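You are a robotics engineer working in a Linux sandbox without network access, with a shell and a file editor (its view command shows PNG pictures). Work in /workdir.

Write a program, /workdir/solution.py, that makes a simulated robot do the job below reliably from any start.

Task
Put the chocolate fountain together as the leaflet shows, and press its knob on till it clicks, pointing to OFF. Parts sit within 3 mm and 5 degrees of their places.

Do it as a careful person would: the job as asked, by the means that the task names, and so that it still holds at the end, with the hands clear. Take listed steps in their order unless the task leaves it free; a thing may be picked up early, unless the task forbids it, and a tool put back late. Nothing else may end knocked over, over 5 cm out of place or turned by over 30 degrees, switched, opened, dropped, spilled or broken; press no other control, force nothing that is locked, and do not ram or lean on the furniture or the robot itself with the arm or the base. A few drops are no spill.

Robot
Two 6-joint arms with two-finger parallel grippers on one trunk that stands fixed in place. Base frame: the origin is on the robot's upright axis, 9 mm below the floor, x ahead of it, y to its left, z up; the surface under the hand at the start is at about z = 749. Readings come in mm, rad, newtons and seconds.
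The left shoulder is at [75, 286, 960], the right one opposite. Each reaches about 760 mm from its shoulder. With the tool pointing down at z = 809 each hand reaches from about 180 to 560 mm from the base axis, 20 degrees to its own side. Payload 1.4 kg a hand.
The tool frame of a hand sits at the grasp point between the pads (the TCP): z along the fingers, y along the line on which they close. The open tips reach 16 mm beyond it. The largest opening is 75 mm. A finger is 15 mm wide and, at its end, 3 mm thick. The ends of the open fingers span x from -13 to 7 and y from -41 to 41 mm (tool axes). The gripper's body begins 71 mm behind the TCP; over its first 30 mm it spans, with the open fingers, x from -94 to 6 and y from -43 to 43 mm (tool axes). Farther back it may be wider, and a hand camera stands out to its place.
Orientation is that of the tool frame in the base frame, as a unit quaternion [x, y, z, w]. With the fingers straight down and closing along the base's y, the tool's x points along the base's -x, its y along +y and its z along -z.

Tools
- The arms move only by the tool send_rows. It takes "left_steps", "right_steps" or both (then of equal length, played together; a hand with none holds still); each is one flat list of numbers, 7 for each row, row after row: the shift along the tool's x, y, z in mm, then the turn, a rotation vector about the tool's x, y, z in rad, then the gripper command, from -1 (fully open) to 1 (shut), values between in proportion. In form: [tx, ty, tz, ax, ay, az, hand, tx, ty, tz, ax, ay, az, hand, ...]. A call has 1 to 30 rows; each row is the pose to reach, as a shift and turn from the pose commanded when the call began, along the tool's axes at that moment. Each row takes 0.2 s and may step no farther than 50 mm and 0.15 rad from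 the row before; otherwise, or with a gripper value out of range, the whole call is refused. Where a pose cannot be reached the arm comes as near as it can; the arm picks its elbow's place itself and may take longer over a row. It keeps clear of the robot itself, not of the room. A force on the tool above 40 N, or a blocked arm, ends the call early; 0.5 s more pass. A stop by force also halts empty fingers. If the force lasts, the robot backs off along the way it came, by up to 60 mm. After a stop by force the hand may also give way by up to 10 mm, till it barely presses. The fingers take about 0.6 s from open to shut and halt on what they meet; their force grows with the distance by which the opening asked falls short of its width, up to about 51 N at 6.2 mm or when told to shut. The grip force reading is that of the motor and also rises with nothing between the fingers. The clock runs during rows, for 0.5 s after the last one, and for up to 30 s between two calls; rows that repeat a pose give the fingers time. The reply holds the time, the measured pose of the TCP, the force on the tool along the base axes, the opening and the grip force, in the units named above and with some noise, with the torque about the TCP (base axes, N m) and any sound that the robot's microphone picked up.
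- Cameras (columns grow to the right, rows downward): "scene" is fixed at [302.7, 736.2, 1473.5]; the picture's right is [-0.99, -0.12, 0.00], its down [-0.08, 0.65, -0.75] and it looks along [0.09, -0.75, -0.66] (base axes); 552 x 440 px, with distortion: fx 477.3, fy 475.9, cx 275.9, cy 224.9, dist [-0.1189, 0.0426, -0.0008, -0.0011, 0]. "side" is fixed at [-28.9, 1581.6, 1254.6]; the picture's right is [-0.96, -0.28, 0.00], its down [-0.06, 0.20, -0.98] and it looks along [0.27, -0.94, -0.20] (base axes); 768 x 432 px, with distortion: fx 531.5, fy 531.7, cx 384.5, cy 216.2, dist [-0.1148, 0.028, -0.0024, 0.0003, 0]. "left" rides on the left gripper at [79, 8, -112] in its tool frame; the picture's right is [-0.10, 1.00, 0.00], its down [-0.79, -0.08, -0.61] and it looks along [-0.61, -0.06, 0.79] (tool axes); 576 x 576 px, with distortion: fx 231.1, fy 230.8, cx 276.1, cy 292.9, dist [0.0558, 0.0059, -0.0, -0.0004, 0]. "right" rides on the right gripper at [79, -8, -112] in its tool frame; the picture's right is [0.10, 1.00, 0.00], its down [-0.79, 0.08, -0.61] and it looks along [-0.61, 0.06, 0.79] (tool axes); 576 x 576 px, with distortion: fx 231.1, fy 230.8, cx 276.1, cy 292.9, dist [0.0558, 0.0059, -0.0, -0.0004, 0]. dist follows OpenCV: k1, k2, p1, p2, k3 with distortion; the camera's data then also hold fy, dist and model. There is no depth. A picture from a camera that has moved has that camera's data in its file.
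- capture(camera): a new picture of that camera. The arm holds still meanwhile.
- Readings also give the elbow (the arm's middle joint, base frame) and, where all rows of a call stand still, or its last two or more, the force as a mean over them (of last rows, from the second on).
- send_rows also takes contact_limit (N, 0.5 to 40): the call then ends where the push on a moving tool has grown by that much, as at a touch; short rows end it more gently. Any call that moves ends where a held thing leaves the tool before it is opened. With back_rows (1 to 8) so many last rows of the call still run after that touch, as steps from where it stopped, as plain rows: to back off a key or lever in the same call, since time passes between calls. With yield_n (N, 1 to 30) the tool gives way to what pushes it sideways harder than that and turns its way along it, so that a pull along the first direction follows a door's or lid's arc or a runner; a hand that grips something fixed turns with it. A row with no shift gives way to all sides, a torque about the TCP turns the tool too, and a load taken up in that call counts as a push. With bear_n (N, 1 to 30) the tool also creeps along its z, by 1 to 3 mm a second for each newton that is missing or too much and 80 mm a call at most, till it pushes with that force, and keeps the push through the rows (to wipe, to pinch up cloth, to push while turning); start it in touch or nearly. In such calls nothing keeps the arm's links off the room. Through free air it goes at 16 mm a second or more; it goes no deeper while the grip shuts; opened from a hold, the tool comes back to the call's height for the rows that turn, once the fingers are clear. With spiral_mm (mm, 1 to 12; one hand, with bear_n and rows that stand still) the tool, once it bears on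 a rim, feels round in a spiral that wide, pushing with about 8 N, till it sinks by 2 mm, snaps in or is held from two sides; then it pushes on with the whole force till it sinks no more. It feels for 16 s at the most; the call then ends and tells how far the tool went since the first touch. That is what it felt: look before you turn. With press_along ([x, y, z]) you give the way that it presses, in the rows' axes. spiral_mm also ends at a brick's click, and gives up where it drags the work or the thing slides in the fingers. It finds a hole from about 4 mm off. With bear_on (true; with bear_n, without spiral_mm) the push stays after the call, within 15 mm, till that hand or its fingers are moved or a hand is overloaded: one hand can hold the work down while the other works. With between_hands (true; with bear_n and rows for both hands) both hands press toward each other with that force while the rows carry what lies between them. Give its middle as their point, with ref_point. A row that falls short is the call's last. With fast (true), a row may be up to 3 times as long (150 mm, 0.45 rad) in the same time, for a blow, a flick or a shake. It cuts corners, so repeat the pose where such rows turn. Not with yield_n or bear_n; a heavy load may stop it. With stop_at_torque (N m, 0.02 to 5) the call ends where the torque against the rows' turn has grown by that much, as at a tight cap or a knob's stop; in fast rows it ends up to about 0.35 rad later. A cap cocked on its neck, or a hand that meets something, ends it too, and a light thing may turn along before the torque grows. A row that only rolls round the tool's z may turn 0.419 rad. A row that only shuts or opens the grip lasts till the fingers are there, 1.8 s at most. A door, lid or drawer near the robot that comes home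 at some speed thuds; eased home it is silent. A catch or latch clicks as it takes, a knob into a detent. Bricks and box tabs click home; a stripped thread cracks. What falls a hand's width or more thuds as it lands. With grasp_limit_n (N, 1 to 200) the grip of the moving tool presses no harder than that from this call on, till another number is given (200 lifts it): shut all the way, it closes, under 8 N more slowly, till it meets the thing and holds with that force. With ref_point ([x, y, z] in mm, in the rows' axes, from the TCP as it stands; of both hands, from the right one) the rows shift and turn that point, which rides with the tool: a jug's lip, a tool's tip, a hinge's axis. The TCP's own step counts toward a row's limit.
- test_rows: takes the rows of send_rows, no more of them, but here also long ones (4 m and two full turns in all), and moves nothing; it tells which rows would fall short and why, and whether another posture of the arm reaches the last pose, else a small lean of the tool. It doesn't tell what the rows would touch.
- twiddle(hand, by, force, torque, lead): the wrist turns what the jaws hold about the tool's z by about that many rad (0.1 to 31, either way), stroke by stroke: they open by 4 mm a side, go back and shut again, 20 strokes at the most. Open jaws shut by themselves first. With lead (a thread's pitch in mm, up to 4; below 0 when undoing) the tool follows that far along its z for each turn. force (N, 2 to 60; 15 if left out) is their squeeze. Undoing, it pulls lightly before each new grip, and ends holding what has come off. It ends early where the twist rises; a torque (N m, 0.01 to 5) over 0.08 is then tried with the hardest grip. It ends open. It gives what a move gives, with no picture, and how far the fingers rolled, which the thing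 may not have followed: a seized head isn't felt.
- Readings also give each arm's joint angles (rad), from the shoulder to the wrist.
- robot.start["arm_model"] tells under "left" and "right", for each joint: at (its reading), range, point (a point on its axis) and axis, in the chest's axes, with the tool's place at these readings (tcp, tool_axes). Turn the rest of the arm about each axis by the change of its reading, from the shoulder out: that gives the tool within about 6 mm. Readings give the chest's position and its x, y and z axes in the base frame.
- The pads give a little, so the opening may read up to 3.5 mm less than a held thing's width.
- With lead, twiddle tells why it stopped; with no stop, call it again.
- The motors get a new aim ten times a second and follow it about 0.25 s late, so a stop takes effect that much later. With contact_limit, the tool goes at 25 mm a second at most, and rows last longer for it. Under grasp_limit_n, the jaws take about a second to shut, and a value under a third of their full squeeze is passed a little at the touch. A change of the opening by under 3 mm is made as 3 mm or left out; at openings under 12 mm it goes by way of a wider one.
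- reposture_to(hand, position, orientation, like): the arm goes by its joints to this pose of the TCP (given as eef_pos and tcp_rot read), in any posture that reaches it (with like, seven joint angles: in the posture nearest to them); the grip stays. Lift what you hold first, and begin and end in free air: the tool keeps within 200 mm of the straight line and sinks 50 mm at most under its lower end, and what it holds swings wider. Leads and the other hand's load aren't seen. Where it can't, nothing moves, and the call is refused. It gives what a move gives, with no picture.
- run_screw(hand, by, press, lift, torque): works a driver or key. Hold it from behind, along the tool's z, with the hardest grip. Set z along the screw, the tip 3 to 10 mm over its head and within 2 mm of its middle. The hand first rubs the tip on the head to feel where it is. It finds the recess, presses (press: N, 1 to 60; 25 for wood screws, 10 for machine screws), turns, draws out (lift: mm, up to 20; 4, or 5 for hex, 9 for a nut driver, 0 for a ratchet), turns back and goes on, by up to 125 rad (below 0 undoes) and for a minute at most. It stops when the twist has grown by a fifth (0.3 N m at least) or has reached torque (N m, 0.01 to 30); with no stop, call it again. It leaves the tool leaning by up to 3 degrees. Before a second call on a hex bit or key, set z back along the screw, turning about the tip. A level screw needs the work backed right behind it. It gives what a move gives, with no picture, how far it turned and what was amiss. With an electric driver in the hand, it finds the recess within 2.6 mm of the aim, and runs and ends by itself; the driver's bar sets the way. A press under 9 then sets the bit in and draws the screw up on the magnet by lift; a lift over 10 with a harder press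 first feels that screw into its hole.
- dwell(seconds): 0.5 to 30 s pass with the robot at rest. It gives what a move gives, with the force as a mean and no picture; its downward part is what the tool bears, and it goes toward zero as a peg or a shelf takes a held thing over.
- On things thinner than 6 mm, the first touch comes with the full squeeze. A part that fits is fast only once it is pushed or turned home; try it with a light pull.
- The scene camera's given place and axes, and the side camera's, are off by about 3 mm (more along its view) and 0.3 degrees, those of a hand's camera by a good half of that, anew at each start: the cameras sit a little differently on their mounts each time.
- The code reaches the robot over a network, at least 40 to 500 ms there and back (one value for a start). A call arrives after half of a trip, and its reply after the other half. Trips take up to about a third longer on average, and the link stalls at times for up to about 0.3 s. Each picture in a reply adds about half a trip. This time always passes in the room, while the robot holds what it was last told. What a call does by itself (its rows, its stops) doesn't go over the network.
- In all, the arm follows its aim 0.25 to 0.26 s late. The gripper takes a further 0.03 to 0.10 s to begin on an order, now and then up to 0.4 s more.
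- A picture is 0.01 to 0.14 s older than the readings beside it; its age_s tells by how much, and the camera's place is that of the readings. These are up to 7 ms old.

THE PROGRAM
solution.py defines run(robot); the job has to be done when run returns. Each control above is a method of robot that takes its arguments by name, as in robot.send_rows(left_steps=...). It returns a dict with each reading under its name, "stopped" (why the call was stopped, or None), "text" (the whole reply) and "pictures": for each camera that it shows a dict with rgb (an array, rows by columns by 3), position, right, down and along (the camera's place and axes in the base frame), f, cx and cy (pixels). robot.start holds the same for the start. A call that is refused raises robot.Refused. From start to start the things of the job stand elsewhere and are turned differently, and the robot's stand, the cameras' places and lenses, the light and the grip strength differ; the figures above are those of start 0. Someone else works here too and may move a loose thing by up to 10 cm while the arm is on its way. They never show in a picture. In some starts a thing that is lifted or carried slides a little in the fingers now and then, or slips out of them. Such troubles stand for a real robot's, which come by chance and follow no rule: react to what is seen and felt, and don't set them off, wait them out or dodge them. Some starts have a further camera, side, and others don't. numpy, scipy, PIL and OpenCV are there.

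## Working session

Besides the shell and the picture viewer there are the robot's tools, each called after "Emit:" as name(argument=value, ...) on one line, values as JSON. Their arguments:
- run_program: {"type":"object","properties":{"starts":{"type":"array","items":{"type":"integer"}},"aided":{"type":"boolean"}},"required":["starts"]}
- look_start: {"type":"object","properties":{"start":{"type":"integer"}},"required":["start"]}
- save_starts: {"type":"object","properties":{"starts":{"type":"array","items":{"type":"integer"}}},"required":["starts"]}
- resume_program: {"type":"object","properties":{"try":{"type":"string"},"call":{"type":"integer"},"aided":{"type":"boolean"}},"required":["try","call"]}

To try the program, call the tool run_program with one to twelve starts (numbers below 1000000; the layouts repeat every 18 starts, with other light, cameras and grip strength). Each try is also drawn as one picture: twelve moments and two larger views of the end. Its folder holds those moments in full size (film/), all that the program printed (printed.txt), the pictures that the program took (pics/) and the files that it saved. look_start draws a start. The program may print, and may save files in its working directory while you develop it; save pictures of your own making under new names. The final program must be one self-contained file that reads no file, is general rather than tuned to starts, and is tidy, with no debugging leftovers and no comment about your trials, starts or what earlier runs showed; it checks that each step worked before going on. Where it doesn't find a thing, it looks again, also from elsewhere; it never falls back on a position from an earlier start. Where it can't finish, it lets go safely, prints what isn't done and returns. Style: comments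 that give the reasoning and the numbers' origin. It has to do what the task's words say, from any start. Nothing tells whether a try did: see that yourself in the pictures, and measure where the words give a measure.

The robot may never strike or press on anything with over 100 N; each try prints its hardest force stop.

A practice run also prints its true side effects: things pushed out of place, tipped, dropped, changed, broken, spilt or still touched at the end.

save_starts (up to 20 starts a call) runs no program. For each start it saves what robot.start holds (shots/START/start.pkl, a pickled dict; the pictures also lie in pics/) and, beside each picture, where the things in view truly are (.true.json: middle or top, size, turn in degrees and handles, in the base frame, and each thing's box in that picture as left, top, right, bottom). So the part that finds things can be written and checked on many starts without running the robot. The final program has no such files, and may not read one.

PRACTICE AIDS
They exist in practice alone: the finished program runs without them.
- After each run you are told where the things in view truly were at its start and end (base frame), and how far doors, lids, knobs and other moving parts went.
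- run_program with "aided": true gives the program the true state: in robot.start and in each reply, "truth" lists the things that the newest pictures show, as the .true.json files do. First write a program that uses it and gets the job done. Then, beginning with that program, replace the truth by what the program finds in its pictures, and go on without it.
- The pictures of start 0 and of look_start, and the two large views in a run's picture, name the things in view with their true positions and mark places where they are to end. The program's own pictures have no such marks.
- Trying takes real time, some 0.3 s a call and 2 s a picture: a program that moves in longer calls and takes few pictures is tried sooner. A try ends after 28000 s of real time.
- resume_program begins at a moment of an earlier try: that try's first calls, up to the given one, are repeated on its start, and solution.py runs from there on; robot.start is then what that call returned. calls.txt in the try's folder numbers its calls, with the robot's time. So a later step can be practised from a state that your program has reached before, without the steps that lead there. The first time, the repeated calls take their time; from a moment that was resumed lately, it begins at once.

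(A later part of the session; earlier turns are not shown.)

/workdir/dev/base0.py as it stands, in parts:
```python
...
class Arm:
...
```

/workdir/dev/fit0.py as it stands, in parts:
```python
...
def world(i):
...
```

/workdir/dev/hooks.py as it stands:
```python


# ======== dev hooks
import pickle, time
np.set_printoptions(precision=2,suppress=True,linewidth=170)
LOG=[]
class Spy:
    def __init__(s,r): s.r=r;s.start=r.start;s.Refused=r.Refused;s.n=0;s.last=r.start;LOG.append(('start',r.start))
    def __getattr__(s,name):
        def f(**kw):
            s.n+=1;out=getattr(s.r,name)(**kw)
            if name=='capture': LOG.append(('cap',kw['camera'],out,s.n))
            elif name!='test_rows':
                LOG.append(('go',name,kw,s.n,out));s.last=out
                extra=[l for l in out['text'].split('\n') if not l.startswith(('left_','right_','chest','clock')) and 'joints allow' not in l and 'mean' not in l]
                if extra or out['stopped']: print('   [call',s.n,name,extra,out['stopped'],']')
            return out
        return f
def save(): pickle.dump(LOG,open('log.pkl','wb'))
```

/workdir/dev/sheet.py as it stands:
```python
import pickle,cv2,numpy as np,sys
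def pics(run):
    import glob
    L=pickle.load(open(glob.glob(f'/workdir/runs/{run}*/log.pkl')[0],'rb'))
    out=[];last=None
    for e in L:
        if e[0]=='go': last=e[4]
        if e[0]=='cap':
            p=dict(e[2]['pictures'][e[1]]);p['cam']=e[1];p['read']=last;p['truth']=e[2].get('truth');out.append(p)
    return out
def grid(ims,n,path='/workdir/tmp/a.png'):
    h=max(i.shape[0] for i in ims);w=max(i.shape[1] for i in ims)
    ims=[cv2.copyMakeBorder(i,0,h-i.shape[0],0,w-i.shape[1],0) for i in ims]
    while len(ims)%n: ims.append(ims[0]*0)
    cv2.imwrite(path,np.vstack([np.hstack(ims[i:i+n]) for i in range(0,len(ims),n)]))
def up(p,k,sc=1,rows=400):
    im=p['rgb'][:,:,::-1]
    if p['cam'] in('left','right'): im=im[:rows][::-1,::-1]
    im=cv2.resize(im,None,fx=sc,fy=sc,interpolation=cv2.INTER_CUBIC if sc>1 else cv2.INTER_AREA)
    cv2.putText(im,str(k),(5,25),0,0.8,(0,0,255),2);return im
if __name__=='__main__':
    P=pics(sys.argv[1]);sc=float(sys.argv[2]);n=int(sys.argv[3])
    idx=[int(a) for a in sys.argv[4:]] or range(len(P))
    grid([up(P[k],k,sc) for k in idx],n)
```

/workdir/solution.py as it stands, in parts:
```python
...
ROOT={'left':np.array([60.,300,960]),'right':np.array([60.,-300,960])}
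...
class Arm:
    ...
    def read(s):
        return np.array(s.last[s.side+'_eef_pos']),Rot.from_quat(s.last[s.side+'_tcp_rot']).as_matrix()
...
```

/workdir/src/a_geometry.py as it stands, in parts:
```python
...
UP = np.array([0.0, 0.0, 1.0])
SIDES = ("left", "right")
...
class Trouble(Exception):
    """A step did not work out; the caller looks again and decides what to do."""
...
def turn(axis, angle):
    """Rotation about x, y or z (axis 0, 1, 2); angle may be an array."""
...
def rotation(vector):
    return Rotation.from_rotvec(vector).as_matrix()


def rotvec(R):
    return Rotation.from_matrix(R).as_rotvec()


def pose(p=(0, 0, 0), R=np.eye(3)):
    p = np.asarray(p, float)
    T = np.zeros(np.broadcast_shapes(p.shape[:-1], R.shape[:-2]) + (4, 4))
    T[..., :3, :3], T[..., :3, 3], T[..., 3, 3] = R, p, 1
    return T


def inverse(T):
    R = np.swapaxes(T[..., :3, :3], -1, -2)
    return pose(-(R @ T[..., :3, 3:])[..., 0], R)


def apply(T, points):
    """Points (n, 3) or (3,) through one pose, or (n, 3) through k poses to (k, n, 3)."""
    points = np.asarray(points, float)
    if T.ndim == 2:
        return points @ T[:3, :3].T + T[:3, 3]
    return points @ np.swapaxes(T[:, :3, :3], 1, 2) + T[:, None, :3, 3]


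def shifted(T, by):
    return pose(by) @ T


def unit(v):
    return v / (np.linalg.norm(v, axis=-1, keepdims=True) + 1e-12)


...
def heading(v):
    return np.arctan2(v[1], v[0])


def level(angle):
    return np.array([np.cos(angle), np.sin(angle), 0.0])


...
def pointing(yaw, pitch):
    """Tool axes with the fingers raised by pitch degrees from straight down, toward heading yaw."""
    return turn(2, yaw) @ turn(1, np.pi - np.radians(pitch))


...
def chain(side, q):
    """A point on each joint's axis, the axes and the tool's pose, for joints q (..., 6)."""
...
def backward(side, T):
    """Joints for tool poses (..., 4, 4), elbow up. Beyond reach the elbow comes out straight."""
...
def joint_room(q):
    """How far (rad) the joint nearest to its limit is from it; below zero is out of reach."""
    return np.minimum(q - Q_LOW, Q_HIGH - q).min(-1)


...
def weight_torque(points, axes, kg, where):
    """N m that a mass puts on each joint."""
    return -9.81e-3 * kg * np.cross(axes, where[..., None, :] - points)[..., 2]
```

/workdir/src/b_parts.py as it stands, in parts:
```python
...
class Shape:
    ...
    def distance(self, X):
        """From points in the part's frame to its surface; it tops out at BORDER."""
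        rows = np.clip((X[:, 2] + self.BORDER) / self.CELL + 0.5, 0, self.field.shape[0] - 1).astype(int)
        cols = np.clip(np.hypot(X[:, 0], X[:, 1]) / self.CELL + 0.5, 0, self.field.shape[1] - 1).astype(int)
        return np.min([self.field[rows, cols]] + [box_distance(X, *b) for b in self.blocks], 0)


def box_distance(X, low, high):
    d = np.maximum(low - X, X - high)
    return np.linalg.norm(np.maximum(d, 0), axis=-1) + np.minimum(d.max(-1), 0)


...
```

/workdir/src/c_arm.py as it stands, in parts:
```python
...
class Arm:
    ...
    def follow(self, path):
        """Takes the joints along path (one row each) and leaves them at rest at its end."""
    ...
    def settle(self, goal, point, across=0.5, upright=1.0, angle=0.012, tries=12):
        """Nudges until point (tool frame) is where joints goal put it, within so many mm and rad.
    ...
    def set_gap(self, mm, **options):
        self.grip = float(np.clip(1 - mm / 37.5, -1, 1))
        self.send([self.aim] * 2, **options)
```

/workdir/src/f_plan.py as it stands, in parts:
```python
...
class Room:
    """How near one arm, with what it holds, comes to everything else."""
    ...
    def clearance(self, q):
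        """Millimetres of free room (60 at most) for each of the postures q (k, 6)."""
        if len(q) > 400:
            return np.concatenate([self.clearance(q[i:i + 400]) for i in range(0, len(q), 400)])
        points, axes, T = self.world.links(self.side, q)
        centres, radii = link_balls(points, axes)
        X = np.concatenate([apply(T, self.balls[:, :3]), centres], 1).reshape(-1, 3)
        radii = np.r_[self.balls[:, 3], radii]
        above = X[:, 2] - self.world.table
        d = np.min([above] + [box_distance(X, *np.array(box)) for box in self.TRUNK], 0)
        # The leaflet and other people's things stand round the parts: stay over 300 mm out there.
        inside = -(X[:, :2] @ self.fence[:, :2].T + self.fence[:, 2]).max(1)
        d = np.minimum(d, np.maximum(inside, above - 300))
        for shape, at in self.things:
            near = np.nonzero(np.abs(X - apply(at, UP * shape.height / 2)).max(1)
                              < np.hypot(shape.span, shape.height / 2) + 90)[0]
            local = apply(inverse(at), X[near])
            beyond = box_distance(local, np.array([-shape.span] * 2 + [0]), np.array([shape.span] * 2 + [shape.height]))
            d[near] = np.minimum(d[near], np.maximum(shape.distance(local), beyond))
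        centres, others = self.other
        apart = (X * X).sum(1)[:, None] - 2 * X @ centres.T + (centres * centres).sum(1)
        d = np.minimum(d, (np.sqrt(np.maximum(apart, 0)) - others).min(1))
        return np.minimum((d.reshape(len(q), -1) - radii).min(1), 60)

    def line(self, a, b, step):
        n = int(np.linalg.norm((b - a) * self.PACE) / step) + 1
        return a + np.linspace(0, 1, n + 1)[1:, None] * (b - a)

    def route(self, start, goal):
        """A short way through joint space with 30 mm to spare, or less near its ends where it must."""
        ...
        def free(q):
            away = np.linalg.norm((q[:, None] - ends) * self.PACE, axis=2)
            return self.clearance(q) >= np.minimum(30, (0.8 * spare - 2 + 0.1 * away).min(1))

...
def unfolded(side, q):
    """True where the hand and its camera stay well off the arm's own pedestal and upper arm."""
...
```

```bash
cd /workdir
cd dev && python3 kin3.py | grep -E '^(left|right) b' ; cd ..
python3 - <<'EOF'
s=open('/workdir/src/f_plan.py').read()
s=s.replace("""        # The leaflet and other people's things stand round the parts: stay over 300 mm out there.
        inside = -(X[:, :2] @ self.fence[:, :2].T + self.fence[:, 2]).max(1)
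        d = np.minimum(d, np.maximum(inside, above - 300))
""","""        # The leaflet (265 mm high, leaning back) and other people's things begin 35 mm outside the parts.
        inside = -(X[:, :2] @ self.fence[:, :2].T + self.fence[:, 2]).max(1)
        d = np.minimum(d, np.maximum(inside + 35 + 0.35 * above, above - 275))
""")
s=s.replace("(0.8 * spare - 2 + 0.1 * away)","(np.minimum(spare, 0.8 * spare) - 2 + 0.1 * away)")
s+='''# ---------------------------------------------------------------- choosing a grasp

class Grasp:
    """The tool's pose in a part's frame (for heading 0), with the width held and the opening to come with."""

    def __init__(self, pitch, on_part, on_pad, width, gap, cost=0.0, yaw=0.0):
        R = pointing(yaw, pitch)
        self.hold = pose(on_part - R @ on_pad, R)
        self.pitch, self.width, self.gap, self.cost = pitch, width, gap, cost


def grasps(name):
    h = SHAPES[name].height
    pitches = range(30, 86, 5)
    if name == "basin":  # by the rim, with the finger inside just short of the sloping floor
        return [Grasp(p, (0, s * 91.2, 31), (0, 0, 6), 3.5, 30, abs(p - 35) / 30) for p in range(0, 56, 5) for s in (-1, 1)]
    if name == "auger":
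        return [Grasp(p, UP * z, (0, 0, -3), 23, 60, abs(p - 60) / 40 + abs(z - 110) / 100) for p in pitches for z in (110, 140, 165)]
    if name == "knob":  # by the faces of its fin
        return [Grasp(p, UP * 18, (0, 0, 10), 14, 36, abs(p - 25) / 30) for p in range(0, 56, 5)]
    if "tier" in name:  # by the collar, which is only 13 mm high: the tips stay 3 mm over the cone
        lowest = [7.5 * np.sin(a) + 10 * np.cos(a) for a in np.radians(range(30, 65, 2))]
        return [Grasp(p, UP * (h - 10 + low), (0, 0, 6), 46, 75, abs(p - 50) / 40) for p, low in zip(range(30, 65, 2), lowest)]
    if name == "crown":
        return [Grasp(p, UP * 29, (0, 0, 2), 56, 75, abs(p - 45) / 40) for p in pitches]
    return [Grasp(p, UP * (h - 12), (0, 0, 3), 34, 70, abs(p - 50) / 40) for p in pitches]


def rate(world, side, legs):
    """Cost of each of k ways to do a move; legs are (room, k tool poses that it passes through)."""
    postures = [world.joints(side, T) for _, T in legs]
    room_left = np.min([np.where(unfolded(side, q), joint_room(q), -1) for q in postures], 0)
    spare = np.where(room_left > 0.04, 60.0, -1)
    for (room, _), q in zip(legs, postures):
        ok = spare > 3
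        if ok.any():
            spare[ok] = np.minimum(spare[ok], room.clearance(q[ok]))
    twisted = (postures[0][:, 4:] ** 2).sum(1)
    cost = 30 / np.clip(spare - 2, 0.1, 25) + 0.25 / np.clip(room_left, 0.01, 0.35) + 0.5 * twisted
    return np.where(spare > 3, cost, np.inf)


BACK_OFF = pose((0, 0, -55))
HEADINGS = pose(R=turn(2, np.radians(np.arange(0, 360, 7.5))))


def plan_carry(world, name, source, target, rise, sides=SIDES):
    """The best (cost, arm, grasp, tool pose at the source, at the target) for moving a part."""
    best = (np.inf, None, None, None, None)
    for side in sides:
        for grasp in grasps(name):
            spins = HEADINGS[::24] if name == "knob" else HEADINGS
            takes, puts = source @ spins @ grasp.hold, target @ spins @ grasp.hold
            before, between, after = (Room(world, side, grasp.gap, **how) for how in (
                {"moved": {name: source}}, {"without": [name]}, {"moved": {name: target}}))
            take = rate(world, side, [(before, takes), (before, takes @ BACK_OFF), (between, shifted(takes, 55 * UP))])
            if take.min() + grasp.cost + 1.9 > best[0] or np.isinf(take.min()):
                continue
            put = rate(world, side, [(after, puts), (after, puts @ BACK_OFF)]
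                       + [(between, shifted(puts, share * rise * UP)) for share in (0.5, 1)])
            i, j = [np.argmin(take + put)] * 2 if name == "knob" else (take.argmin(), put.argmin())
            best = min(best, (take[i] + put[j] + grasp.cost, side, grasp, takes[i], puts[j]), key=lambda b: b[0])
    return best


'''
open('/workdir/src/f_plan.py','w').write(s)
EOF
cat > dev/stub.py <<'EOF'
TN={'fountain base':'base','fountain basin':'basin','long column tube':'long tube','medium column tube':'medium tube','short column tube':'short tube','large fountain tier':'large tier','medium fountain tier':'medium tier','small fountain tier':'small tier','fountain crown':'crown','drying peg':'peg','fountain knob':'knob','fountain auger':'auger'}
def true_poses(things):
    W={}
    for t in things:
        if t['name'] in TN:
            n=TN[t['name']];c=np.array(t['centre'],float);c[2]=t['foot_top_z'][0];y=np.radians(t['yaw'])
            if n=='base': W[n]=pose(c+40*level(y+np.pi/2),turn(2,y-np.pi/2));W['shaft']=W[n]@SHAFT_ON_BASE
            else: W[n]=pose(c,turn(2,y))
    return W
def shot_truth(i):
    import glob,json
    return true_poses([t for f in glob.glob(f'/workdir/shots/{i}/pics/*.true.json') for t in json.load(open(f))['things']])
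def own_weight(points, axes, T):
    hand=points[...,4,:];z=T[...,:3,2]
    ms=[(1,1.47,points[...,1:3,:].mean(-2)),(2,.98,points[...,2:4,:].mean(-2)),(3,.47,hand-55*axes[...,4,:]),(4,.4,hand+5*z),(5,.7,hand+75*z)]
    return sum(weight_torque(points,axes,kg,c)*(np.arange(6)<=j) for j,kg,c in ms)
class StubArm:
    def __init__(s,q): s.q=q
class Stub:
    def __init__(s,W,cal=None,arms=None):
        s.W=W;s.table=W['base'][2,3];s.cal=cal or {k:np.zeros(21) for k in SIDES}
        s.arms=arms or {k:StubArm(np.array([0,-.6,1.8,1.2,0,0])) for k in SIDES}
        P=[(-80,400),(-80,-400),(160,400),(160,-400)]
        for n,T in W.items(): P+=list(apply(T,SHAPES[n].skin)[:,:2])
        P+=list(apply(W['base'],[(160,36,0),(160,-36,0)])[:,:2])
        s.F=ConvexHull(P).equations
    def poses(s): return s.W
    def fence(s): return s.F
    def G(s,side): x=s.cal[side];return pose(ROOT[side]+x[15:18],rotation(x[12:15]))@pose(-ROOT[side])
    def dq(s,side,q): x=s.cal[side];return x[:6]+np.r_[0,x[18:21],0,0]*own_weight(*chain(side,q))
    def links(s,side,q):
        p,a,T=chain(side,q+s.dq(side,q));G=s.G(side);return apply(G,p),a@G[:3,:3].T,G@T
    def tool(s,side,q): return s.links(side,q)[2]
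    def joints(s,side,T):
        t=backward(side,inverse(s.G(side))@T);q=t-s.cal[side][:6]
        for _ in range(2): q=t-s.dq(side,q)
        return q
STACK={'basin':(75,70),'auger':(97,45),'long tube':(79,222),'large tier':(126,175),'medium tube':(163,138),'medium tier':(190,111),'short tube':(223,78),'small tier':(238,63),'crown':(267,35)}
EOF
cat > dev/build.py <<'EOF'
import sys,glob
# python3 dev/build.py [extra files...]  -> solution.py
mods=sorted(glob.glob('/workdir/src/*.py'))
def text(extra=()): return '\n\n\n'.join(open(f).read().strip('\n') for f in mods+list(extra))+'\n'
if __name__=='__main__':
    t=text(sys.argv[1:]);compile(t,'solution.py','exec');open('/workdir/solution.py','w').write(t);print(t.count('\n'),'lines')
EOF
cat > dev/lib.py <<'EOF'
import glob,sys
sys.path.insert(0,'/workdir/dev')
for _f in sorted(glob.glob('/workdir/src/*.py'))+['/workdir/dev/hooks.py','/workdir/dev/stub.py']: exec(compile(open(_f).read(),_f,'exec'))
from sheet import grid,pics,up
LAYOUTS=list(range(18))+[25,29,36,43,50,56,65,79,82]
EOF
cat > tmp/pl.py <<'EOF'
exec(open('/workdir/dev/lib.py').read())
for i in LAYOUTS:
    w=Stub(shot_truth(i));out=[];t=time.time()
    for n in list(STACK)+['knob']:
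        if n=='knob': seat=w.W['base']@pose((124,0,32),turn(2,np.pi));rise=25
        else: seat=shifted(w.W['base'],STACK[n][0]*UP);rise=STACK[n][1]
        c,side,g,a,b=plan_carry(w,n,w.W[n],seat,rise)
        out.append(f"{n[:2]+n[-2:]}:{side[0]}{g.pitch}/{c:.1f}" if side else f'{n[:2]+n[-2:]}:-NONE-');w.W[n]=seat
    print(i,' '.join(out),round(time.time()-t))
EOF
python3 tmp/pl.py
```

```text
left b [0.112 0.064 0.125 0.422 0.904 0.474] [-0.0051, 0.0008, 0.0195, -0.0822, -0.0377, 0.004, -0.0003, -0.0001, -0.0001, -0.3141, -0.0052, 0.2565, 0.0002, -0.0173, -0.0008, -16.0637, -2.3244, 3.5176, 0.0011, -0.0014, 0.0099]
right b [0.085 0.091 0.112 0.231 0.642 0.128] [0.0045, 0.0003, 0.0021, 0.0093, 0.0246, 0.0069, -0.0006, 0.0001, 0.0002, 0.7459, -0.1403, -1.1667, 0.0039, -0.0159, 0.0007, 1.9736, 2.1114, -3.2904, 0.0008, 0.0, 0.0068]
0 bain:l25/9.9 auer:l60/5.6 lobe:l65/11.2 laer:l60/14.5 mebe:r50/6.9 meer:r50/8.0 shbe:l60/12.1 smer:l50/7.1 crwn:r55/10.7 knob:l30/56.9 6
1 bain:r25/9.9 auer:r65/5.3 lobe:r70/6.0 laer:r60/11.4 mebe:r50/5.8 meer:r50/8.0 shbe:r50/6.4 smer:r50/7.1 crwn:r40/9.9 knob:-NONE- 6
2 bain:r25/9.9 auer:r65/5.3 lobe:l70/6.0 laer:r60/11.3 mebe:r50/6.0 meer:r50/8.0 shbe:l50/5.8 smer:l50/7.1 crwn:l40/9.3 knob:-NONE- 6
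3 bain:l25/10.0 auer:r65/5.3 lobe:l70/17.3 laer:l60/10.6 mebe:r55/5.9 meer:r50/8.0 shbe:l50/5.8 smer:l50/7.1 crwn:r55/9.8 knob:-NONE- 6
4 bain:r25/9.9 auer:r65/5.3 lobe:r65/6.2 laer:-NONE- mebe:l60/6.4 meer:r42/8.2 shbe:l55/6.0 smer:r50/7.1 crwn:r40/9.3 knob:-NONE- 6
5 bain:r25/9.9 auer:r65/5.4 lobe:r70/6.5 laer:r60/11.4 mebe:l65/6.0 meer:r50/8.0 shbe:r50/5.9 smer:r50/7.1 crwn:r40/9.3 knob:-NONE- 6
6 bain:l25/10.1 auer:l65/5.3 lobe:l65/6.7 laer:l60/10.6 mebe:l50/6.0 meer:l50/8.0 shbe:-NONE- smer:l50/7.1 crwn:l40/9.3 knob:-NONE- 5
7 bain:l25/9.9 auer:r65/5.3 lobe:l70/6.1 laer:l60/10.6 mebe:l65/6.3 meer:r50/8.0 shbe:r50/5.9 smer:l50/7.1 crwn:l40/9.3 knob:-NONE- 5
8 bain:r25/9.9 auer:r65/5.4 lobe:l70/6.0 laer:l60/12.6 mebe:l65/6.0 meer:r50/8.0 shbe:l60/6.1 smer:l56/7.3 crwn:r40/9.3 knob:r30/56.7 6
9 bain:l25/10.0 auer:r65/5.3 lobe:l70/6.0 laer:l60/10.6 mebe:r65/6.0 meer:r52/8.1 shbe:l50/5.8 smer:l50/7.1 crwn:r55/10.0 knob:-NONE- 5
10 bain:l25/9.9 auer:r65/5.3 lobe:l70/6.0 laer:l60/10.6 mebe:l50/6.1 meer:r50/8.1 shbe:-NONE- smer:l50/7.1 crwn:r40/9.3 knob:-NONE- 6
11 bain:r25/9.9 auer:r65/5.3 lobe:r70/6.1 laer:-NONE- mebe:l50/5.8 meer:r46/8.2 shbe:l50/6.1 smer:l50/7.1 crwn:r40/9.3 knob:-NONE- 5
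12 bain:r25/9.9 auer:r65/5.5 lobe:r70/6.4 laer:r60/11.8 mebe:-NONE- meer:r50/8.0 shbe:l60/7.9 smer:r50/7.3 crwn:r35/9.8 knob:-NONE- 6
13 bain:r25/9.9 auer:r65/5.3 lobe:l75/6.2 laer:r60/11.7 mebe:r40/6.3 meer:r50/8.0 shbe:r35/7.0 smer:r50/7.1 crwn:r55/10.1 knob:-NONE- 6
14 bain:r25/9.9 auer:r65/5.3 lobe:l70/6.2 laer:l60/10.6 mebe:l50/6.2 meer:r50/8.0 shbe:l60/6.6 smer:l50/7.1 crwn:r40/9.8 knob:-NONE- 7
15 bain:r25/9.9 auer:r65/5.4 lobe:l70/6.0 laer:r60/11.8 mebe:r50/5.8 meer:r50/8.0 shbe:r50/11.0 smer:r50/7.1 crwn:-NONE- knob:-NONE- 6
16 bain:l25/9.9 auer:r65/5.3 lobe:l70/6.0 laer:l60/10.9 mebe:l50/5.8 meer:r50/8.0 shbe:r50/5.8 smer:l50/7.1 crwn:r45/9.5 knob:-NONE- 6
17 bain:l25/9.9 auer:r80/5.7 lobe:l65/7.4 laer:l60/10.6 mebe:r65/6.0 meer:r58/8.2 shbe:l50/6.0 smer:l50/7.1 crwn:r55/10.3 knob:r30/59.9 5
25 bain:r25/9.9 auer:-NONE- lobe:l70/6.0 laer:r60/10.6 mebe:l65/6.0 meer:r50/8.0 shbe:-NONE- smer:r50/7.1 crwn:l55/9.8 knob:-NONE- 4
29 bain:l25/9.9 auer:r65/5.3 lobe:r70/6.0 laer:l60/11.1 mebe:l50/5.9 meer:r44/8.2 shbe:l50/6.3 smer:l50/7.1 crwn:r40/9.3 knob:-NONE- 5
36 bain:l25/9.9 auer:r65/5.3 lobe:r70/6.5 laer:l60/10.6 mebe:l50/5.8 meer:r50/8.0 shbe:l60/13.4 smer:l50/7.1 crwn:r55/10.4 knob:l30/56.9 6
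43 bain:r35/10.0 auer:r65/5.3 lobe:l65/7.1 laer:l60/10.6 mebe:l50/5.8 meer:r50/8.0 shbe:r55/6.3 smer:r50/7.1 crwn:l40/9.3 knob:-NONE- 5
50 bain:l25/9.9 auer:r65/5.3 lobe:l70/6.0 laer:l60/10.6 mebe:l50/5.9 meer:r50/8.0 shbe:l60/6.8 smer:l50/7.1 crwn:l50/10.5 knob:-NONE- 6
56 bain:l25/9.9 auer:r65/5.3 lobe:l70/6.0 laer:r60/11.0 mebe:r50/6.0 meer:r50/8.0 shbe:l50/5.9 smer:l50/7.1 crwn:l40/9.3 knob:-NONE- 6
65 bain:l25/9.9 auer:r65/5.3 lobe:r70/6.0 laer:l60/10.6 mebe:l50/5.8 meer:r54/8.1 shbe:l55/7.7 smer:l50/7.1 crwn:r55/9.9 knob:l30/56.3 5
79 bain:l25/9.9 auer:r65/5.3 lobe:l70/6.0 laer:l60/10.6 mebe:l50/6.0 meer:r50/8.1 shbe:r50/5.9 smer:l50/7.1 crwn:l40/9.3 knob:-NONE- 5
82 bain:l25/9.9 auer:r65/5.3 lobe:l70/6.0 laer:l60/10.6 mebe:l50/5.8 meer:r50/8.0 shbe:-NONE- smer:l50/7.1 crwn:r40/9.4 knob:-NONE- 5
```

```bash
cd /workdir && cat >> src/f_plan.py <<'EOF'
# ---------------------------------------------------------------- choosing where to look from

def plan_view(world, side, point, distance=200.0, slope=25.0, across=None, load=None, ignore=()):
    """Joints from which a hand's camera sees point, as near as may be from that distance, looking
    down by slope degrees, and square to the heading across."""
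    pitch, yaw, away, dip = (a.ravel() for a in np.meshgrid(
        np.radians(np.arange(-10, 91, 10)), np.radians(np.arange(-150, 151, 12.5)),
        distance * np.array([0.85, 1, 1.25, 1.6, 2]), np.radians([16, 28])))
    R = turn(2, yaw) @ turn(1, np.pi - pitch)
    mount = world.mount(side)
    # The fingers cover the picture's middle and what lies beyond it, so the point is put short of that.
    sight = (R @ mount[:3, :3] @ np.stack([0 * dip, -np.sin(dip), np.cos(dip)], 1)[..., None])[..., 0]
    eyes = point - away[:, None] * sight
    q = world.joints(side, pose(eyes - R @ mount[:3, 3], R))
    cost = (3 * np.log(away / distance) ** 2 + ((np.degrees(np.arcsin(-sight[:, 2])) - slope) / 25) ** 2
            + 0.15 * (q[:, 4:] ** 2).sum(1) + np.linalg.norm((q - world.arms[side].q) * Room.PACE, axis=1) / 1500)
    if across is not None:
        cost += 2 * (unit(sight[:, :2]) @ level(across)[:2]) ** 2
    order = [i for i in np.argsort(cost)[unfolded(side, q)[np.argsort(cost)]] if joint_room(q[i]) > 0.12]
    room = Room(world, side, world.arms[side].gap, load)
    for batch in np.array_split(order[:1500], 25):
        for i in batch[room.clearance(q[batch]) > 30] if len(batch) else ():
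            if room.in_sight(eyes[i], point, ignore):
                return q[i]
    raise Trouble(f"the {side} hand has no free view")


EOF
python3 - <<'EOF'
s=open('/workdir/src/f_plan.py').read()
s=s.replace('''    def line(self, a, b, step):''','''    def in_sight(self, eye, point, ignore):
        X = point + np.linspace(0.05, 1, 30)[:, None] * (eye - point)
        centres, radii = self.other
        hiding = [shape.distance(apply(inverse(at), X)) for shape, at in self.things
                  if not any(shape is SHAPES[name] for name in ignore)]
        hiding += [box_distance(X, *np.array(box)) for box in self.TRUNK]
        return np.min(hiding) > 8 and (np.linalg.norm(X[10:, None] - centres, axis=2) > radii).all()

    def line(self, a, b, step):''')
open('/workdir/src/f_plan.py','w').write(s)
s=open('/workdir/dev/stub.py').read()
s=s.replace("    def poses(s)","""    def mount(s,side): return pose((80,8.5,-113.2),rotation((-.4965,-.5476,1.6021))) if side=='left' else pose((77.7,-7.9,-113.1),rotation((-.5335,-.4838,1.4158)))
    def poses(s)""").replace("s.q=q","s.q=q;s.gap=75")
s+='''
CAL0={'left':np.array([-0.0051, 0.0008, 0.0195, -0.0822, -0.0377, 0.004, -0.0003, -0.0001, -0.0001, -0.3141, -0.0052, 0.2565, 0.0002, -0.0173, -0.0008, -16.0637, -2.3244, 3.5176, 0.0011, -0.0014, 0.0099]),
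'right':np.array([0.0045, 0.0003, 0.0021, 0.0093, 0.0246, 0.0069, -0.0006, 0.0001, 0.0002, 0.7459, -0.1403, -1.1667, 0.0039, -0.0159, 0.0007, 1.9736, 2.1114, -3.2904, 0.0008, 0.0, 0.0068])}
'''
open('/workdir/dev/stub.py','w').write(s)
EOF
cat > tmp/e8.py <<'EOF'
def run(robot):
    robot=Spy(robot)
    try: main(robot)
    except Exception:
        import traceback;print(traceback.format_exc())
    save();print('\n'*3000)
def main(robot):
    arms={s:Arm(robot,s) for s in SIDES};w=Stub(true_poses(robot.start['truth']),CAL0,arms);npic=[0]
    def cap(c,tag):
        r=robot.capture(camera=c);LOG[-1]=LOG[-1]+({s:arms[s].q for s in SIDES},tag)
        tt=[(t['centre'],t['tilt'],t['foot_top_z']) for t in r['truth'] if TN.get(t['name'])==n]
        print('  pic',npic[0],c,tag,tt);npic[0]+=1
    def rep(side,T,tag):
        A=arms[side];M=w.tool(side,A.q)
        print(f'  {robot.n:3d} {tag:8s} err',M[:3,3]-T[:3,3],np.degrees(rotvec(M[:3,:3]@T[:3,:3].T)),'aim-q',(1000*(A.aim-A.q)).round(),'F',A.force,'gap',A.gap)
    def travel(side,q,load=None):
        A=arms[side];room=Room(w,side,A.gap,load);way=room.route(A.q,q)
        A.follow(np.vstack([room.line(a,b,35) for a,b in zip(way,way[1:])]))
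    def slide(side,T,step=8):
        A=arms[side];M=w.tool(side,A.q);k=int(np.linalg.norm(T[:3,3]-M[:3,3])/step)+1;t=np.linspace(0,1,k+1)[1:,None]
        A.follow(w.joints(side,pose(M[:3,3]+t*(T[:3,3]-M[:3,3]),rotation(t*rotvec(T[:3,:3]@M[:3,:3].T))@M[:3,:3])))
    PARK=np.array([0,-.6,1.8,1.2,0,0])
    for s in SIDES: travel(s,PARK)
    for n in STACK:
        seat=shifted(w.W['base'],STACK[n][0]*UP);rise=STACK[n][1]
        c,side,g,a,b=plan_carry(w,n,w.W[n],seat,rise);A=arms[side];o=OTHER[side]
        print(n,side,g.pitch,'call',robot.n,'lag',1000*A.lag[1],1000*A.lag[-1])
        A.set_gap(g.gap);travel(side,w.joints(side,a@BACK_OFF));rep(side,a@BACK_OFF,'pre');cap(side,'pre')
        slide(side,a);rep(side,a,'at');A.settle(w.joints(side,a),np.zeros(3),0.8,1.0);rep(side,a,'settled')
        held=inverse(w.tool(side,A.q))@w.W[n];put=seat@inverse(inverse(b)@seat);foot=apply(inverse(b),seat[:3,3])
        A.set_gap(0);rep(side,a,'shut');cap(side,'shut')
        slide(side,shifted(a,55*UP));rep(side,shifted(a,55*UP),'lifted');cap(side,'lifted')
        load=(n,held);del w.W[n];sg=1 if side=='left' else -1
        if n in('basin','auger','long tube','large tier','medium tube','crown'):
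            show=pose((380,0,1190 if n in('basin','auger') else 1170),pointing(-sg*1.0,g.pitch+40))
            try:
                travel(side,w.joints(side,show),load);rep(side,show,'show');w.W[n]=w.tool(side,A.q)@held
                travel(o,plan_view(w,o,w.W[n][:3,3],180,-15,across=-sg*1.0+np.pi/2,ignore=[n]));cap(o,'under');cap(side,'show');travel(o,PARK);del w.W[n]
            except Trouble as e: print('TROUBLE',e);w.W.pop(n,None)
        hover=shifted(b,rise*UP);travel(side,w.joints(side,hover),load);rep(side,hover,'hover')
        A.settle(w.joints(side,hover),foot,0.6,2.0);rep(side,hover,'settled');w.W[n]=w.tool(side,A.q)@held
        try: travel(o,plan_view(w,o,seat[:3,3]+rise*UP,200,15,across=heading(b[:3,2]),ignore=list(STACK)+['base']))
        except Trouble as e: print('TROUBLE',e)
        cap(side,'hover');cap(o,'hover')
        for h in list(np.arange(rise-15,0,-30))+[0,-4]:
            slide(side,shifted(b,h*UP),5);rep(side,shifted(b,h*UP),f'down {h}')
        cap(side,'down');cap(o,'down')
        A.set_gap(g.gap);rep(side,b,'open');w.W[n]=seat;slide(side,w.tool(side,A.q)@BACK_OFF);cap(side,'done');cap(o,'done')
        travel(o,PARK);travel(side,PARK)
EOF
python3 dev/build.py dev/hooks.py dev/stub.py tmp/e8.py
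```

```text
716 lines
```

Emit:
run_program(starts=[0], aided=true)

```text
start 0: the program ran to its end; ended at 296 s after 149 calls; force stops 0; side effects: cf tier is still touched; picture: runs/014_start0/film.png
truly, at the start (base frame, mm): fountain base middle [359.0, -74.0, 814.0], turned -95.0 degrees; fountain basin middle [361.0, 191.0, 769.0], turned -26.0 degrees; long column tube middle [202.0, -81.0, 799.0], turned -100.0 degrees; large fountain tier middle [242.0, -351.0, 767.0], turned -88.0 degrees; medium column tube middle [278.0, -194.0, 787.0], turned -151.0 degrees; medium fountain tier middle [470.0, -423.0, 765.0], turned 55.0 degrees; short column tube middle [540.0, -43.0, 779.0], turned -142.0 degrees; small fountain tier middle [541.0, 68.0, 763.0], turned -15.0 degrees; fountain crown middle [540.0, -148.0, 767.0], turned 36.0 degrees; fountain auger middle [414.0, -263.0, 855.0], turned -59.0 degrees; fountain knob middle [253.0, 42.0, 761.0], turned -71.0 degrees; drying peg middle [414.0, -263.0, 767.0], turned -59.0 degrees; green plug middle [399.0, -544.0, 757.0], turned -95.0 degrees; green lead middle [259.0, -557.0, 752.0]; green plug middle [394.0, -596.0, 757.0], turned -95.0 degrees
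truly, at the end (base frame, mm): fountain base middle [359.0, -74.0, 814.0], turned -95.0 degrees; fountain basin middle [400.0, -78.0, 844.0], turned -59.0 degrees; long column tube middle [399.0, -78.0, 878.0], turned -5.0 degrees; large fountain tier middle [238.0, -345.0, 803.0], turned -88.0 degrees; medium column tube middle [278.0, -194.0, 787.0], turned -151.0 degrees; medium fountain tier middle [470.0, -423.0, 765.0], turned 55.0 degrees; short column tube middle [540.0, -43.0, 779.0], turned -142.0 degrees; small fountain tier middle [542.0, 70.0, 763.0], turned -15.0 degrees; fountain crown middle [540.0, -148.0, 767.0], turned 36.0 degrees; fountain auger middle [513.0, 18.0, 827.0], turned -68.0 degrees; fountain knob middle [253.0, 42.0, 761.0], turned -71.0 degrees; drying peg middle [414.0, -262.0, 767.0], turned -59.0 degrees; green lead middle [259.0, -557.0, 752.0]; green plug middle [399.0, -544.0, 757.0], turned -95.0 degrees; green plug middle [394.0, -596.0, 757.0], turned -95.0 degrees; orange lead middle [249.0, -665.0, 752.0]
```

```bash
cd /workdir; grep -v '^$' runs/014_start0/printed.txt | cut -c1-190
```

```text
basin right 25 call 2 lag [ 5.  22.  14.7 19.  13.  11. ] [ 3.   21.22 15.   19.57 13.    9.86]
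    4 pre      err [-0.78  1.06 -2.52] [ 0.15  0.18 -0.26] aim-q [-1. -4. -3.  7.  1. -7.] F [ 3.5  3.6 -0.2] gap 30.1
  pic 0 right pre [([361.0, 191.0, 769.0], 0, [749.0, 789.0])]
    6 at       err [-1.22  1.92  1.65] [ 0.4  -0.25  0.02] aim-q [ -4.   9. -12.  12.  -0.  -4.] F [ 0.3 -0.7  0.7] gap 30.1
    9 settled  err [0.63 0.11 0.7 ] [ 0.35 -0.32  0.03] aim-q [ 1. -1.  4. -1.  1.  2.] F [-2.  -2.1 -0.2] gap 30.1
   10 shut     err [2.47 1.08 5.37] [ 0.82 -0.67  0.04] aim-q [3. 7. 4. 0. 3. 4.] F [1.4 1.9 0.6] gap 3.9
  pic 1 right shut [([368.0, 195.0, 770.0], 0, [749.0, 790.0])]
   12 lifted   err [ -3.37  -9.09 -16.19] [-2.46  1.48 -0.21] aim-q [  3. -24.  -7. -19.  -8.   3.] F [-4.3 -4.3 -3.1] gap 3.9
  pic 2 right lifted [([362.0, 184.0, 799.0], 4, [771.0, 827.0])]
   14 show     err [ -3.51  -6.11 -17.78] [-2.95  1.59 -0.73] aim-q [ -5.   8. -36. -29. -27.  14.] F [-4.4 -2.6 -7.4] gap 3.9
  pic 3 left under [([313.0, 61.0, 1157.0], 35, [1075.0, 1239.0])]
  pic 4 right show [([313.0, 61.0, 1157.0], 35, [1075.0, 1239.0])]
   19 hover    err [ -8.66  -8.74 -14.91] [-2.38  2.88  0.01] aim-q [  4. -22. -20. -20. -18.  13.] F [-1.2 -0.4 -6. ] gap 3.9
   31 settled  err [-2.26 -3.15 -3.59] [-0.96  1.01  0.33] aim-q [  1.   0. -10.  -6. -11.   1.] F [-1.2  1.  -1.7] gap 3.9
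  pic 5 right hover [([402.0, -81.0, 903.0], 3, [876.0, 930.0])]
  pic 6 left hover [([402.0, -81.0, 903.0], 3, [876.0, 930.0])]
   35 down 55  err [-1.82 -2.74 -5.37] [-0.6   0.93 -0.18] aim-q [  3. -11.  -4.  -4.  -4.   2.] F [ 1.4  0.8 -2.5] gap 3.9
   36 down 25  err [-3.64 -0.72 -6.17] [-0.19  1.28  0.29] aim-q [  1. -12.  -5.  -5.   7.   4.] F [ 1.5  0.8 -2.4] gap 3.9
   37 down 0   err [-3.28 -0.92  4.34] [-0.13  0.92 -0.05] aim-q [  1.   8.  13. -37.   3.  -1.] F [1.9 0.1 4.6] gap 3.9
   38 down -4  err [-2.02 -0.15  7.91] [-0.31  0.44  0.59] aim-q [ -2.  14.  19. -42.   1.   9.] F [ 0.1 -1.2  6.8] gap 3.9
  pic 7 right down [([400.0, -78.0, 845.0], 0, [824.0, 865.0])]
  pic 8 left down [([400.0, -78.0, 845.0], 0, [824.0, 865.0])]
   41 open     err [-1.92 -0.63  4.38] [-0.18  0.49  0.63] aim-q [  1.  15.  20. -43.   5.  11.] F [ 0.2 -0.5  0.2] gap 29.9
  pic 9 right done [([400.0, -78.0, 844.0], 0, [824.0, 864.0])]
  pic 10 left done [([400.0, -78.0, 844.0], 0, [824.0, 864.0])]
auger right 60 call 46 lag [ 4.66 22.65 10.27 15.65  9.37 21.73] [ 3.42 25.57 22.7  45.79 32.5   3.5 ]
   48 pre      err [2.88 2.44 0.99] [ 0.74 -0.51 -0.29] aim-q [ -5. -12.   4.  15.  -3. -14.] F [ 3.2  0.9 -1. ] gap 59.8
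  pic 11 right pre [([414.0, -263.0, 855.0], 0, [759.0, 951.0])]
   50 at       err [4.41 4.63 3.88] [ 0.86 -1.01  0.61] aim-q [-4. -5.  8. 16. 11. -7.] F [ 2.  -0.5  0. ] gap 59.8
   55 settled  err [-0.17  0.24 -0.69] [-0.17 -0.06 -0.46] aim-q [ 1.  0. -0. -2.  3. -1.] F [ 1.4  0.3 -0.9] gap 59.8
   56 shut     err [-0.1  -0.06 -0.75] [-0.17 -0.05 -0.5 ] aim-q [ 2.  0. -0. -2.  3. -0.] F [-0.3  0.2  0.3] gap 22.3
  pic 12 right shut [([414.0, -263.0, 855.0], 0, [759.0, 952.0])]
   58 lifted   err [-1.38  3.39  4.01] [ 0.42 -0.51  0.69] aim-q [-6. 17. -1. -6.  8. -2.] F [-0.9 -0.4  1.4] gap 22.3
  pic 13 right lifted [([413.0, -260.0, 915.0], 1, [819.0, 1011.0])]
   60 show     err [ 0.93  0.71 -3.12] [-0.08  0.52  0.4 ] aim-q [ 4. -7. -1.  3. 10. -6.] F [-0.4 -1.3 -1.3] gap 22.3
  pic 14 left under [([395.0, 22.0, 1152.0], 39, [1067.0, 1237.0])]
  pic 15 right show [([395.0, 22.0, 1152.0], 39, [1067.0, 1237.0])]
   67 hover    err [-2.27  1.18 -2.36] [0.01 0.37 0.  ] aim-q [-6.  1. -6. -0. -3. -6.] F [ 0.9  0.8 -0.8] gap 22.3
   69 settled  err [-0.64  0.58 -1.63] [-0.23 -0.17 -0.73] aim-q [-1. -1. -0. -0. -0.  0.] F [ 0.8 -1.3 -0.1] gap 22.3
  pic 16 right hover [([399.0, -78.0, 986.0], 1, [890.0, 1082.0])]
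  pic 17 left hover [([399.0, -78.0, 986.0], 1, [890.0, 1082.0])]
   73 down 30  err [0.47 2.51 2.03] [ 0.39 -0.18  0.04] aim-q [-4. -2.  6.  3. -1. -5.] F [0.2 1.3 0.6] gap 22.3
   74 down 0   err [ 6.32  4.99 11.07] [ 1.76 -2.37 -0.06] aim-q [-2.  1.  5. 46. -1. -4.] F [ 2.1  2.9 -1.5] gap 22.3
   75 down -4  err [ 5.96  4.76 10.1 ] [ 1.59 -2.17 -0.11] aim-q [-2.  0.  5. 42. -3. -4.] F [ 1.7  1.4 -1.1] gap 22.3
  pic 18 right down [([407.0, -71.0, 949.0], 3, [852.0, 1046.0])]
  pic 19 left down [([407.0, -71.0, 949.0], 3, [852.0, 1046.0])]
   78 open     err [2.71 2.31 0.98] [ 0.76 -0.85 -0.11] aim-q [-1. -0.  5. 14. -1. -4.] F [1.7 1.4 1.8] gap 60.5
  pic 20 right done [([513.0, 18.0, 827.0], 130, [753.0, 901.0])]
  pic 21 left done [([513.0, 18.0, 827.0], 130, [753.0, 901.0])]
long tube left 65 call 83 lag [ 4.25 13.56 19.74 15.79 16.41 13.37] [ 6.63 15.04 12.08 21.17 13.74 11.37]
   86 pre      err [1.83 0.78 2.21] [ 0.28 -0.52 -0.03] aim-q [-2.  6.  6. -8. 10.  0.] F [-5.2  1.1 -0.2] gap 69.9
  pic 22 left pre [([202.0, -81.0, 799.0], 0, [749.0, 849.0])]
   88 at       err [ 0.29  1.85 -3.6 ] [0.42 0.07 0.11] aim-q [-3. -7. -3.  2.  4. -2.] F [-1.9 -0.4 -0.1] gap 69.9
   90 settled  err [-0.12  0.62 -0.7 ] [-0.11  0.2  -0.26] aim-q [ 0.  0. -2.  1.  2. -1.] F [-2.   0.8 -0.3] gap 69.9
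   91 shut     err [ 0.13  0.57 -0.7 ] [-0.2   0.19 -0.23] aim-q [-0.  0. -3.  2.  1. -2.] F [-2.6  1.3  0. ] gap 33.1
  pic 23 left shut [([201.0, -81.0, 800.0], 0, [749.0, 850.0])]
   93 lifted   err [-0.69  2.93 -5.78] [1.18 0.7  0.05] aim-q [ -2. -15.   2. -14.   5.  -4.] F [ 1.2 -0.4 -1.8] gap 33.1
  pic 24 left lifted [([200.0, -78.0, 849.0], 1, [798.0, 899.0])]
   96 show     err [  0.2   -0.07 -15.19] [ 1.36  2.29 -0.26] aim-q [ -2.  -6. -16. -24.  -7.   3.] F [-0.9  0.5 -1.7] gap 33.1
  pic 25 right under [([393.0, -23.0, 1125.0], 37, [1067.0, 1182.0])]
  pic 26 left show [([393.0, -23.0, 1125.0], 37, [1067.0, 1182.0])]
  103 hover    err [-1.28  0.98 -7.73] [ 1.06  0.79 -0.16] aim-q [  1.  -4.  -9. -10.  -1.  -3.] F [-0.5  1.2 -3.1] gap 33.1
  110 settled  err [ 0.51  0.21 -1.19] [ 0.18  0.33 -0.41] aim-q [-2. -0.  0. -3. -3.  0.] F [ 0.7 -1.2  1.1] gap 33.1
  pic 27 left hover [([398.0, -80.0, 1099.0], 1, [1049.0, 1149.0])]
  pic 28 right hover [([398.0, -80.0, 1099.0], 1, [1049.0, 1149.0])]
  114 down 207 err [ 1.57 -0.91 -8.53] [ 0.88  0.72 -0.02] aim-q [ -1. -15.  -1.  -4.  -1.  -2.] F [ 1.6 -1.7  1.1] gap 33.1
  115 down 177 err [ 0.31 -0.29 -8.79] [ 0.88  0.67 -0.1 ] aim-q [  0. -11.  -6.  -1.  -1.  -2.] F [ 0.3  0.4 -1.3] gap 33.1
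  116 down 147 err [ 0.    2.03 -5.79] [0.71 0.44 0.1 ] aim-q [-2. -3. -8. -3.  1. -3.] F [ 0.5 -1.  -0.5] gap 33.1
  117 down 117 err [-0.    0.05 -2.71] [ 0.35  0.33 -0.05] aim-q [-0. -5.  2. -5. -1. -1.] F [ 2.6 -2.3  1.6] gap 33.1
  118 down 87  err [-0.75  0.2  -0.3 ] [0.09 0.03 0.01] aim-q [ 1.  2. -2. -1.  2.  0.] F [ 1.8 -1.6  0.9] gap 33.1
  119 down 57  err [ 0.33  0.29 -1.41] [0.17 0.25 0.08] aim-q [-1. -3.  3. -5. -0.  1.] F [ 0.4 -0.7  0.2] gap 33.1
  120 down 27  err [ 0.26  0.19 -0.08] [0.1  0.08 0.09] aim-q [-0. -1.  2. -4.  1.  0.] F [-0.4 -0.3 -0.5] gap 33.1
  121 down 0   err [-0.28  0.12 -0.43] [0.06 0.08 0.04] aim-q [ 0. -0. -0. -2.  1.  1.] F [-0.9  1.3 -0.8] gap 33.1
  122 down -4  err [-0.37  0.15  3.37] [-0.28 -0.27  0.05] aim-q [ 1.  9. -3.  1.  2.  0.] F [-2.9  2.4  2.3] gap 33.1
  pic 29 left down [([399.0, -79.0, 879.0], 0, [828.0, 929.0])]
  pic 30 right down [([399.0, -79.0, 879.0], 0, [828.0, 929.0])]
  125 open     err [-0.37  0.24 -0.65] [-0.27 -0.24  0.04] aim-q [ 0.  9. -3.  0.  1.  1.] F [-2.8  3.6  1.4] gap 70.2
  pic 31 left done [([399.0, -78.0, 878.0], 0, [828.0, 928.0])]
  pic 32 right done [([399.0, -78.0, 878.0], 0, [828.0, 928.0])]
large tier left 60 call 130 lag [ 2.38 13.54 11.96 14.79 17.41 11.51] [ 7.78 24.54 17.31 44.36 15.32 11.82]
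  133 pre      err [-0.18 -4.35  8.81] [-1.58 -0.75 -0.25] aim-q [ 3.  9. -3. 24.  1. -3.] F [-0.4  0.6  0.7] gap 75.0
  pic 33 left pre [([242.0, -351.0, 767.0], 0, [749.0, 785.0])]
  135 at       err [ 1.35 -1.89  8.15] [-0.78 -0.13  0.18] aim-q [-1. 12. -1.  3.  1.  3.] F [-2.   4.4  0.6] gap 75.0
  145 settled  err [ 0.2   0.88 -0.41] [-0.42 -0.07  0.29] aim-q [-0. -0. -4.  5.  2.  1.] F [ 1.5  0.3 -0.4] gap 75.0
  146 shut     err [ 0.01  0.86 -0.41] [-0.39 -0.12  0.3 ] aim-q [ 0. -0. -4.  5.  3.  1.] F [-0.3 -0.5 -0.2] gap 44.9
  pic 34 left shut [([239.0, -352.0, 767.0], 0, [749.0, 785.0])]
  148 lifted   err [ -2.32   5.7  -18.22] [2.17 0.65 0.18] aim-q [  2. -21.  -5. -13.   5.   1.] F [ 1.1 -4.5 -2.2] gap 44.9
  pic 35 left lifted [([238.0, -345.0, 803.0], 3, [781.0, 825.0])]
TROUBLE there is no free way for the left arm
Traceback (most recent call last):
  File "solution.py", line 670, in run
    try: main(robot)
         ~~~~^^^^^^^
  File "solution.py", line 707, in main
    hover=shifted(b,rise*UP);travel(side,w.joints(side,hover),load);rep(side,hover,'hover')
                             ~~~~~~^^^^^^^^^^^^^^^^^^^^^^^^^^^^^^^^
  File "solution.py", line 684, in travel
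    A=arms[side];room=Room(w,side,A.gap,load);way=room.route(A.q,q)
                                                  ~~~~~~~~~~^^^^^^^
  File "solution.py", line 500, in route
    raise Trouble(f"there is no free way for the {self.side} arm")
<run_path>.Trouble: there is no free way for the left arm
```

View /workdir/runs/014_start0/film.png

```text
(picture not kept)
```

```bash
cd /workdir && python3 dev/sheet.py 014 0.95 3 2 3 6 13 14 17 19 25 28
```

```text
(no output)
```

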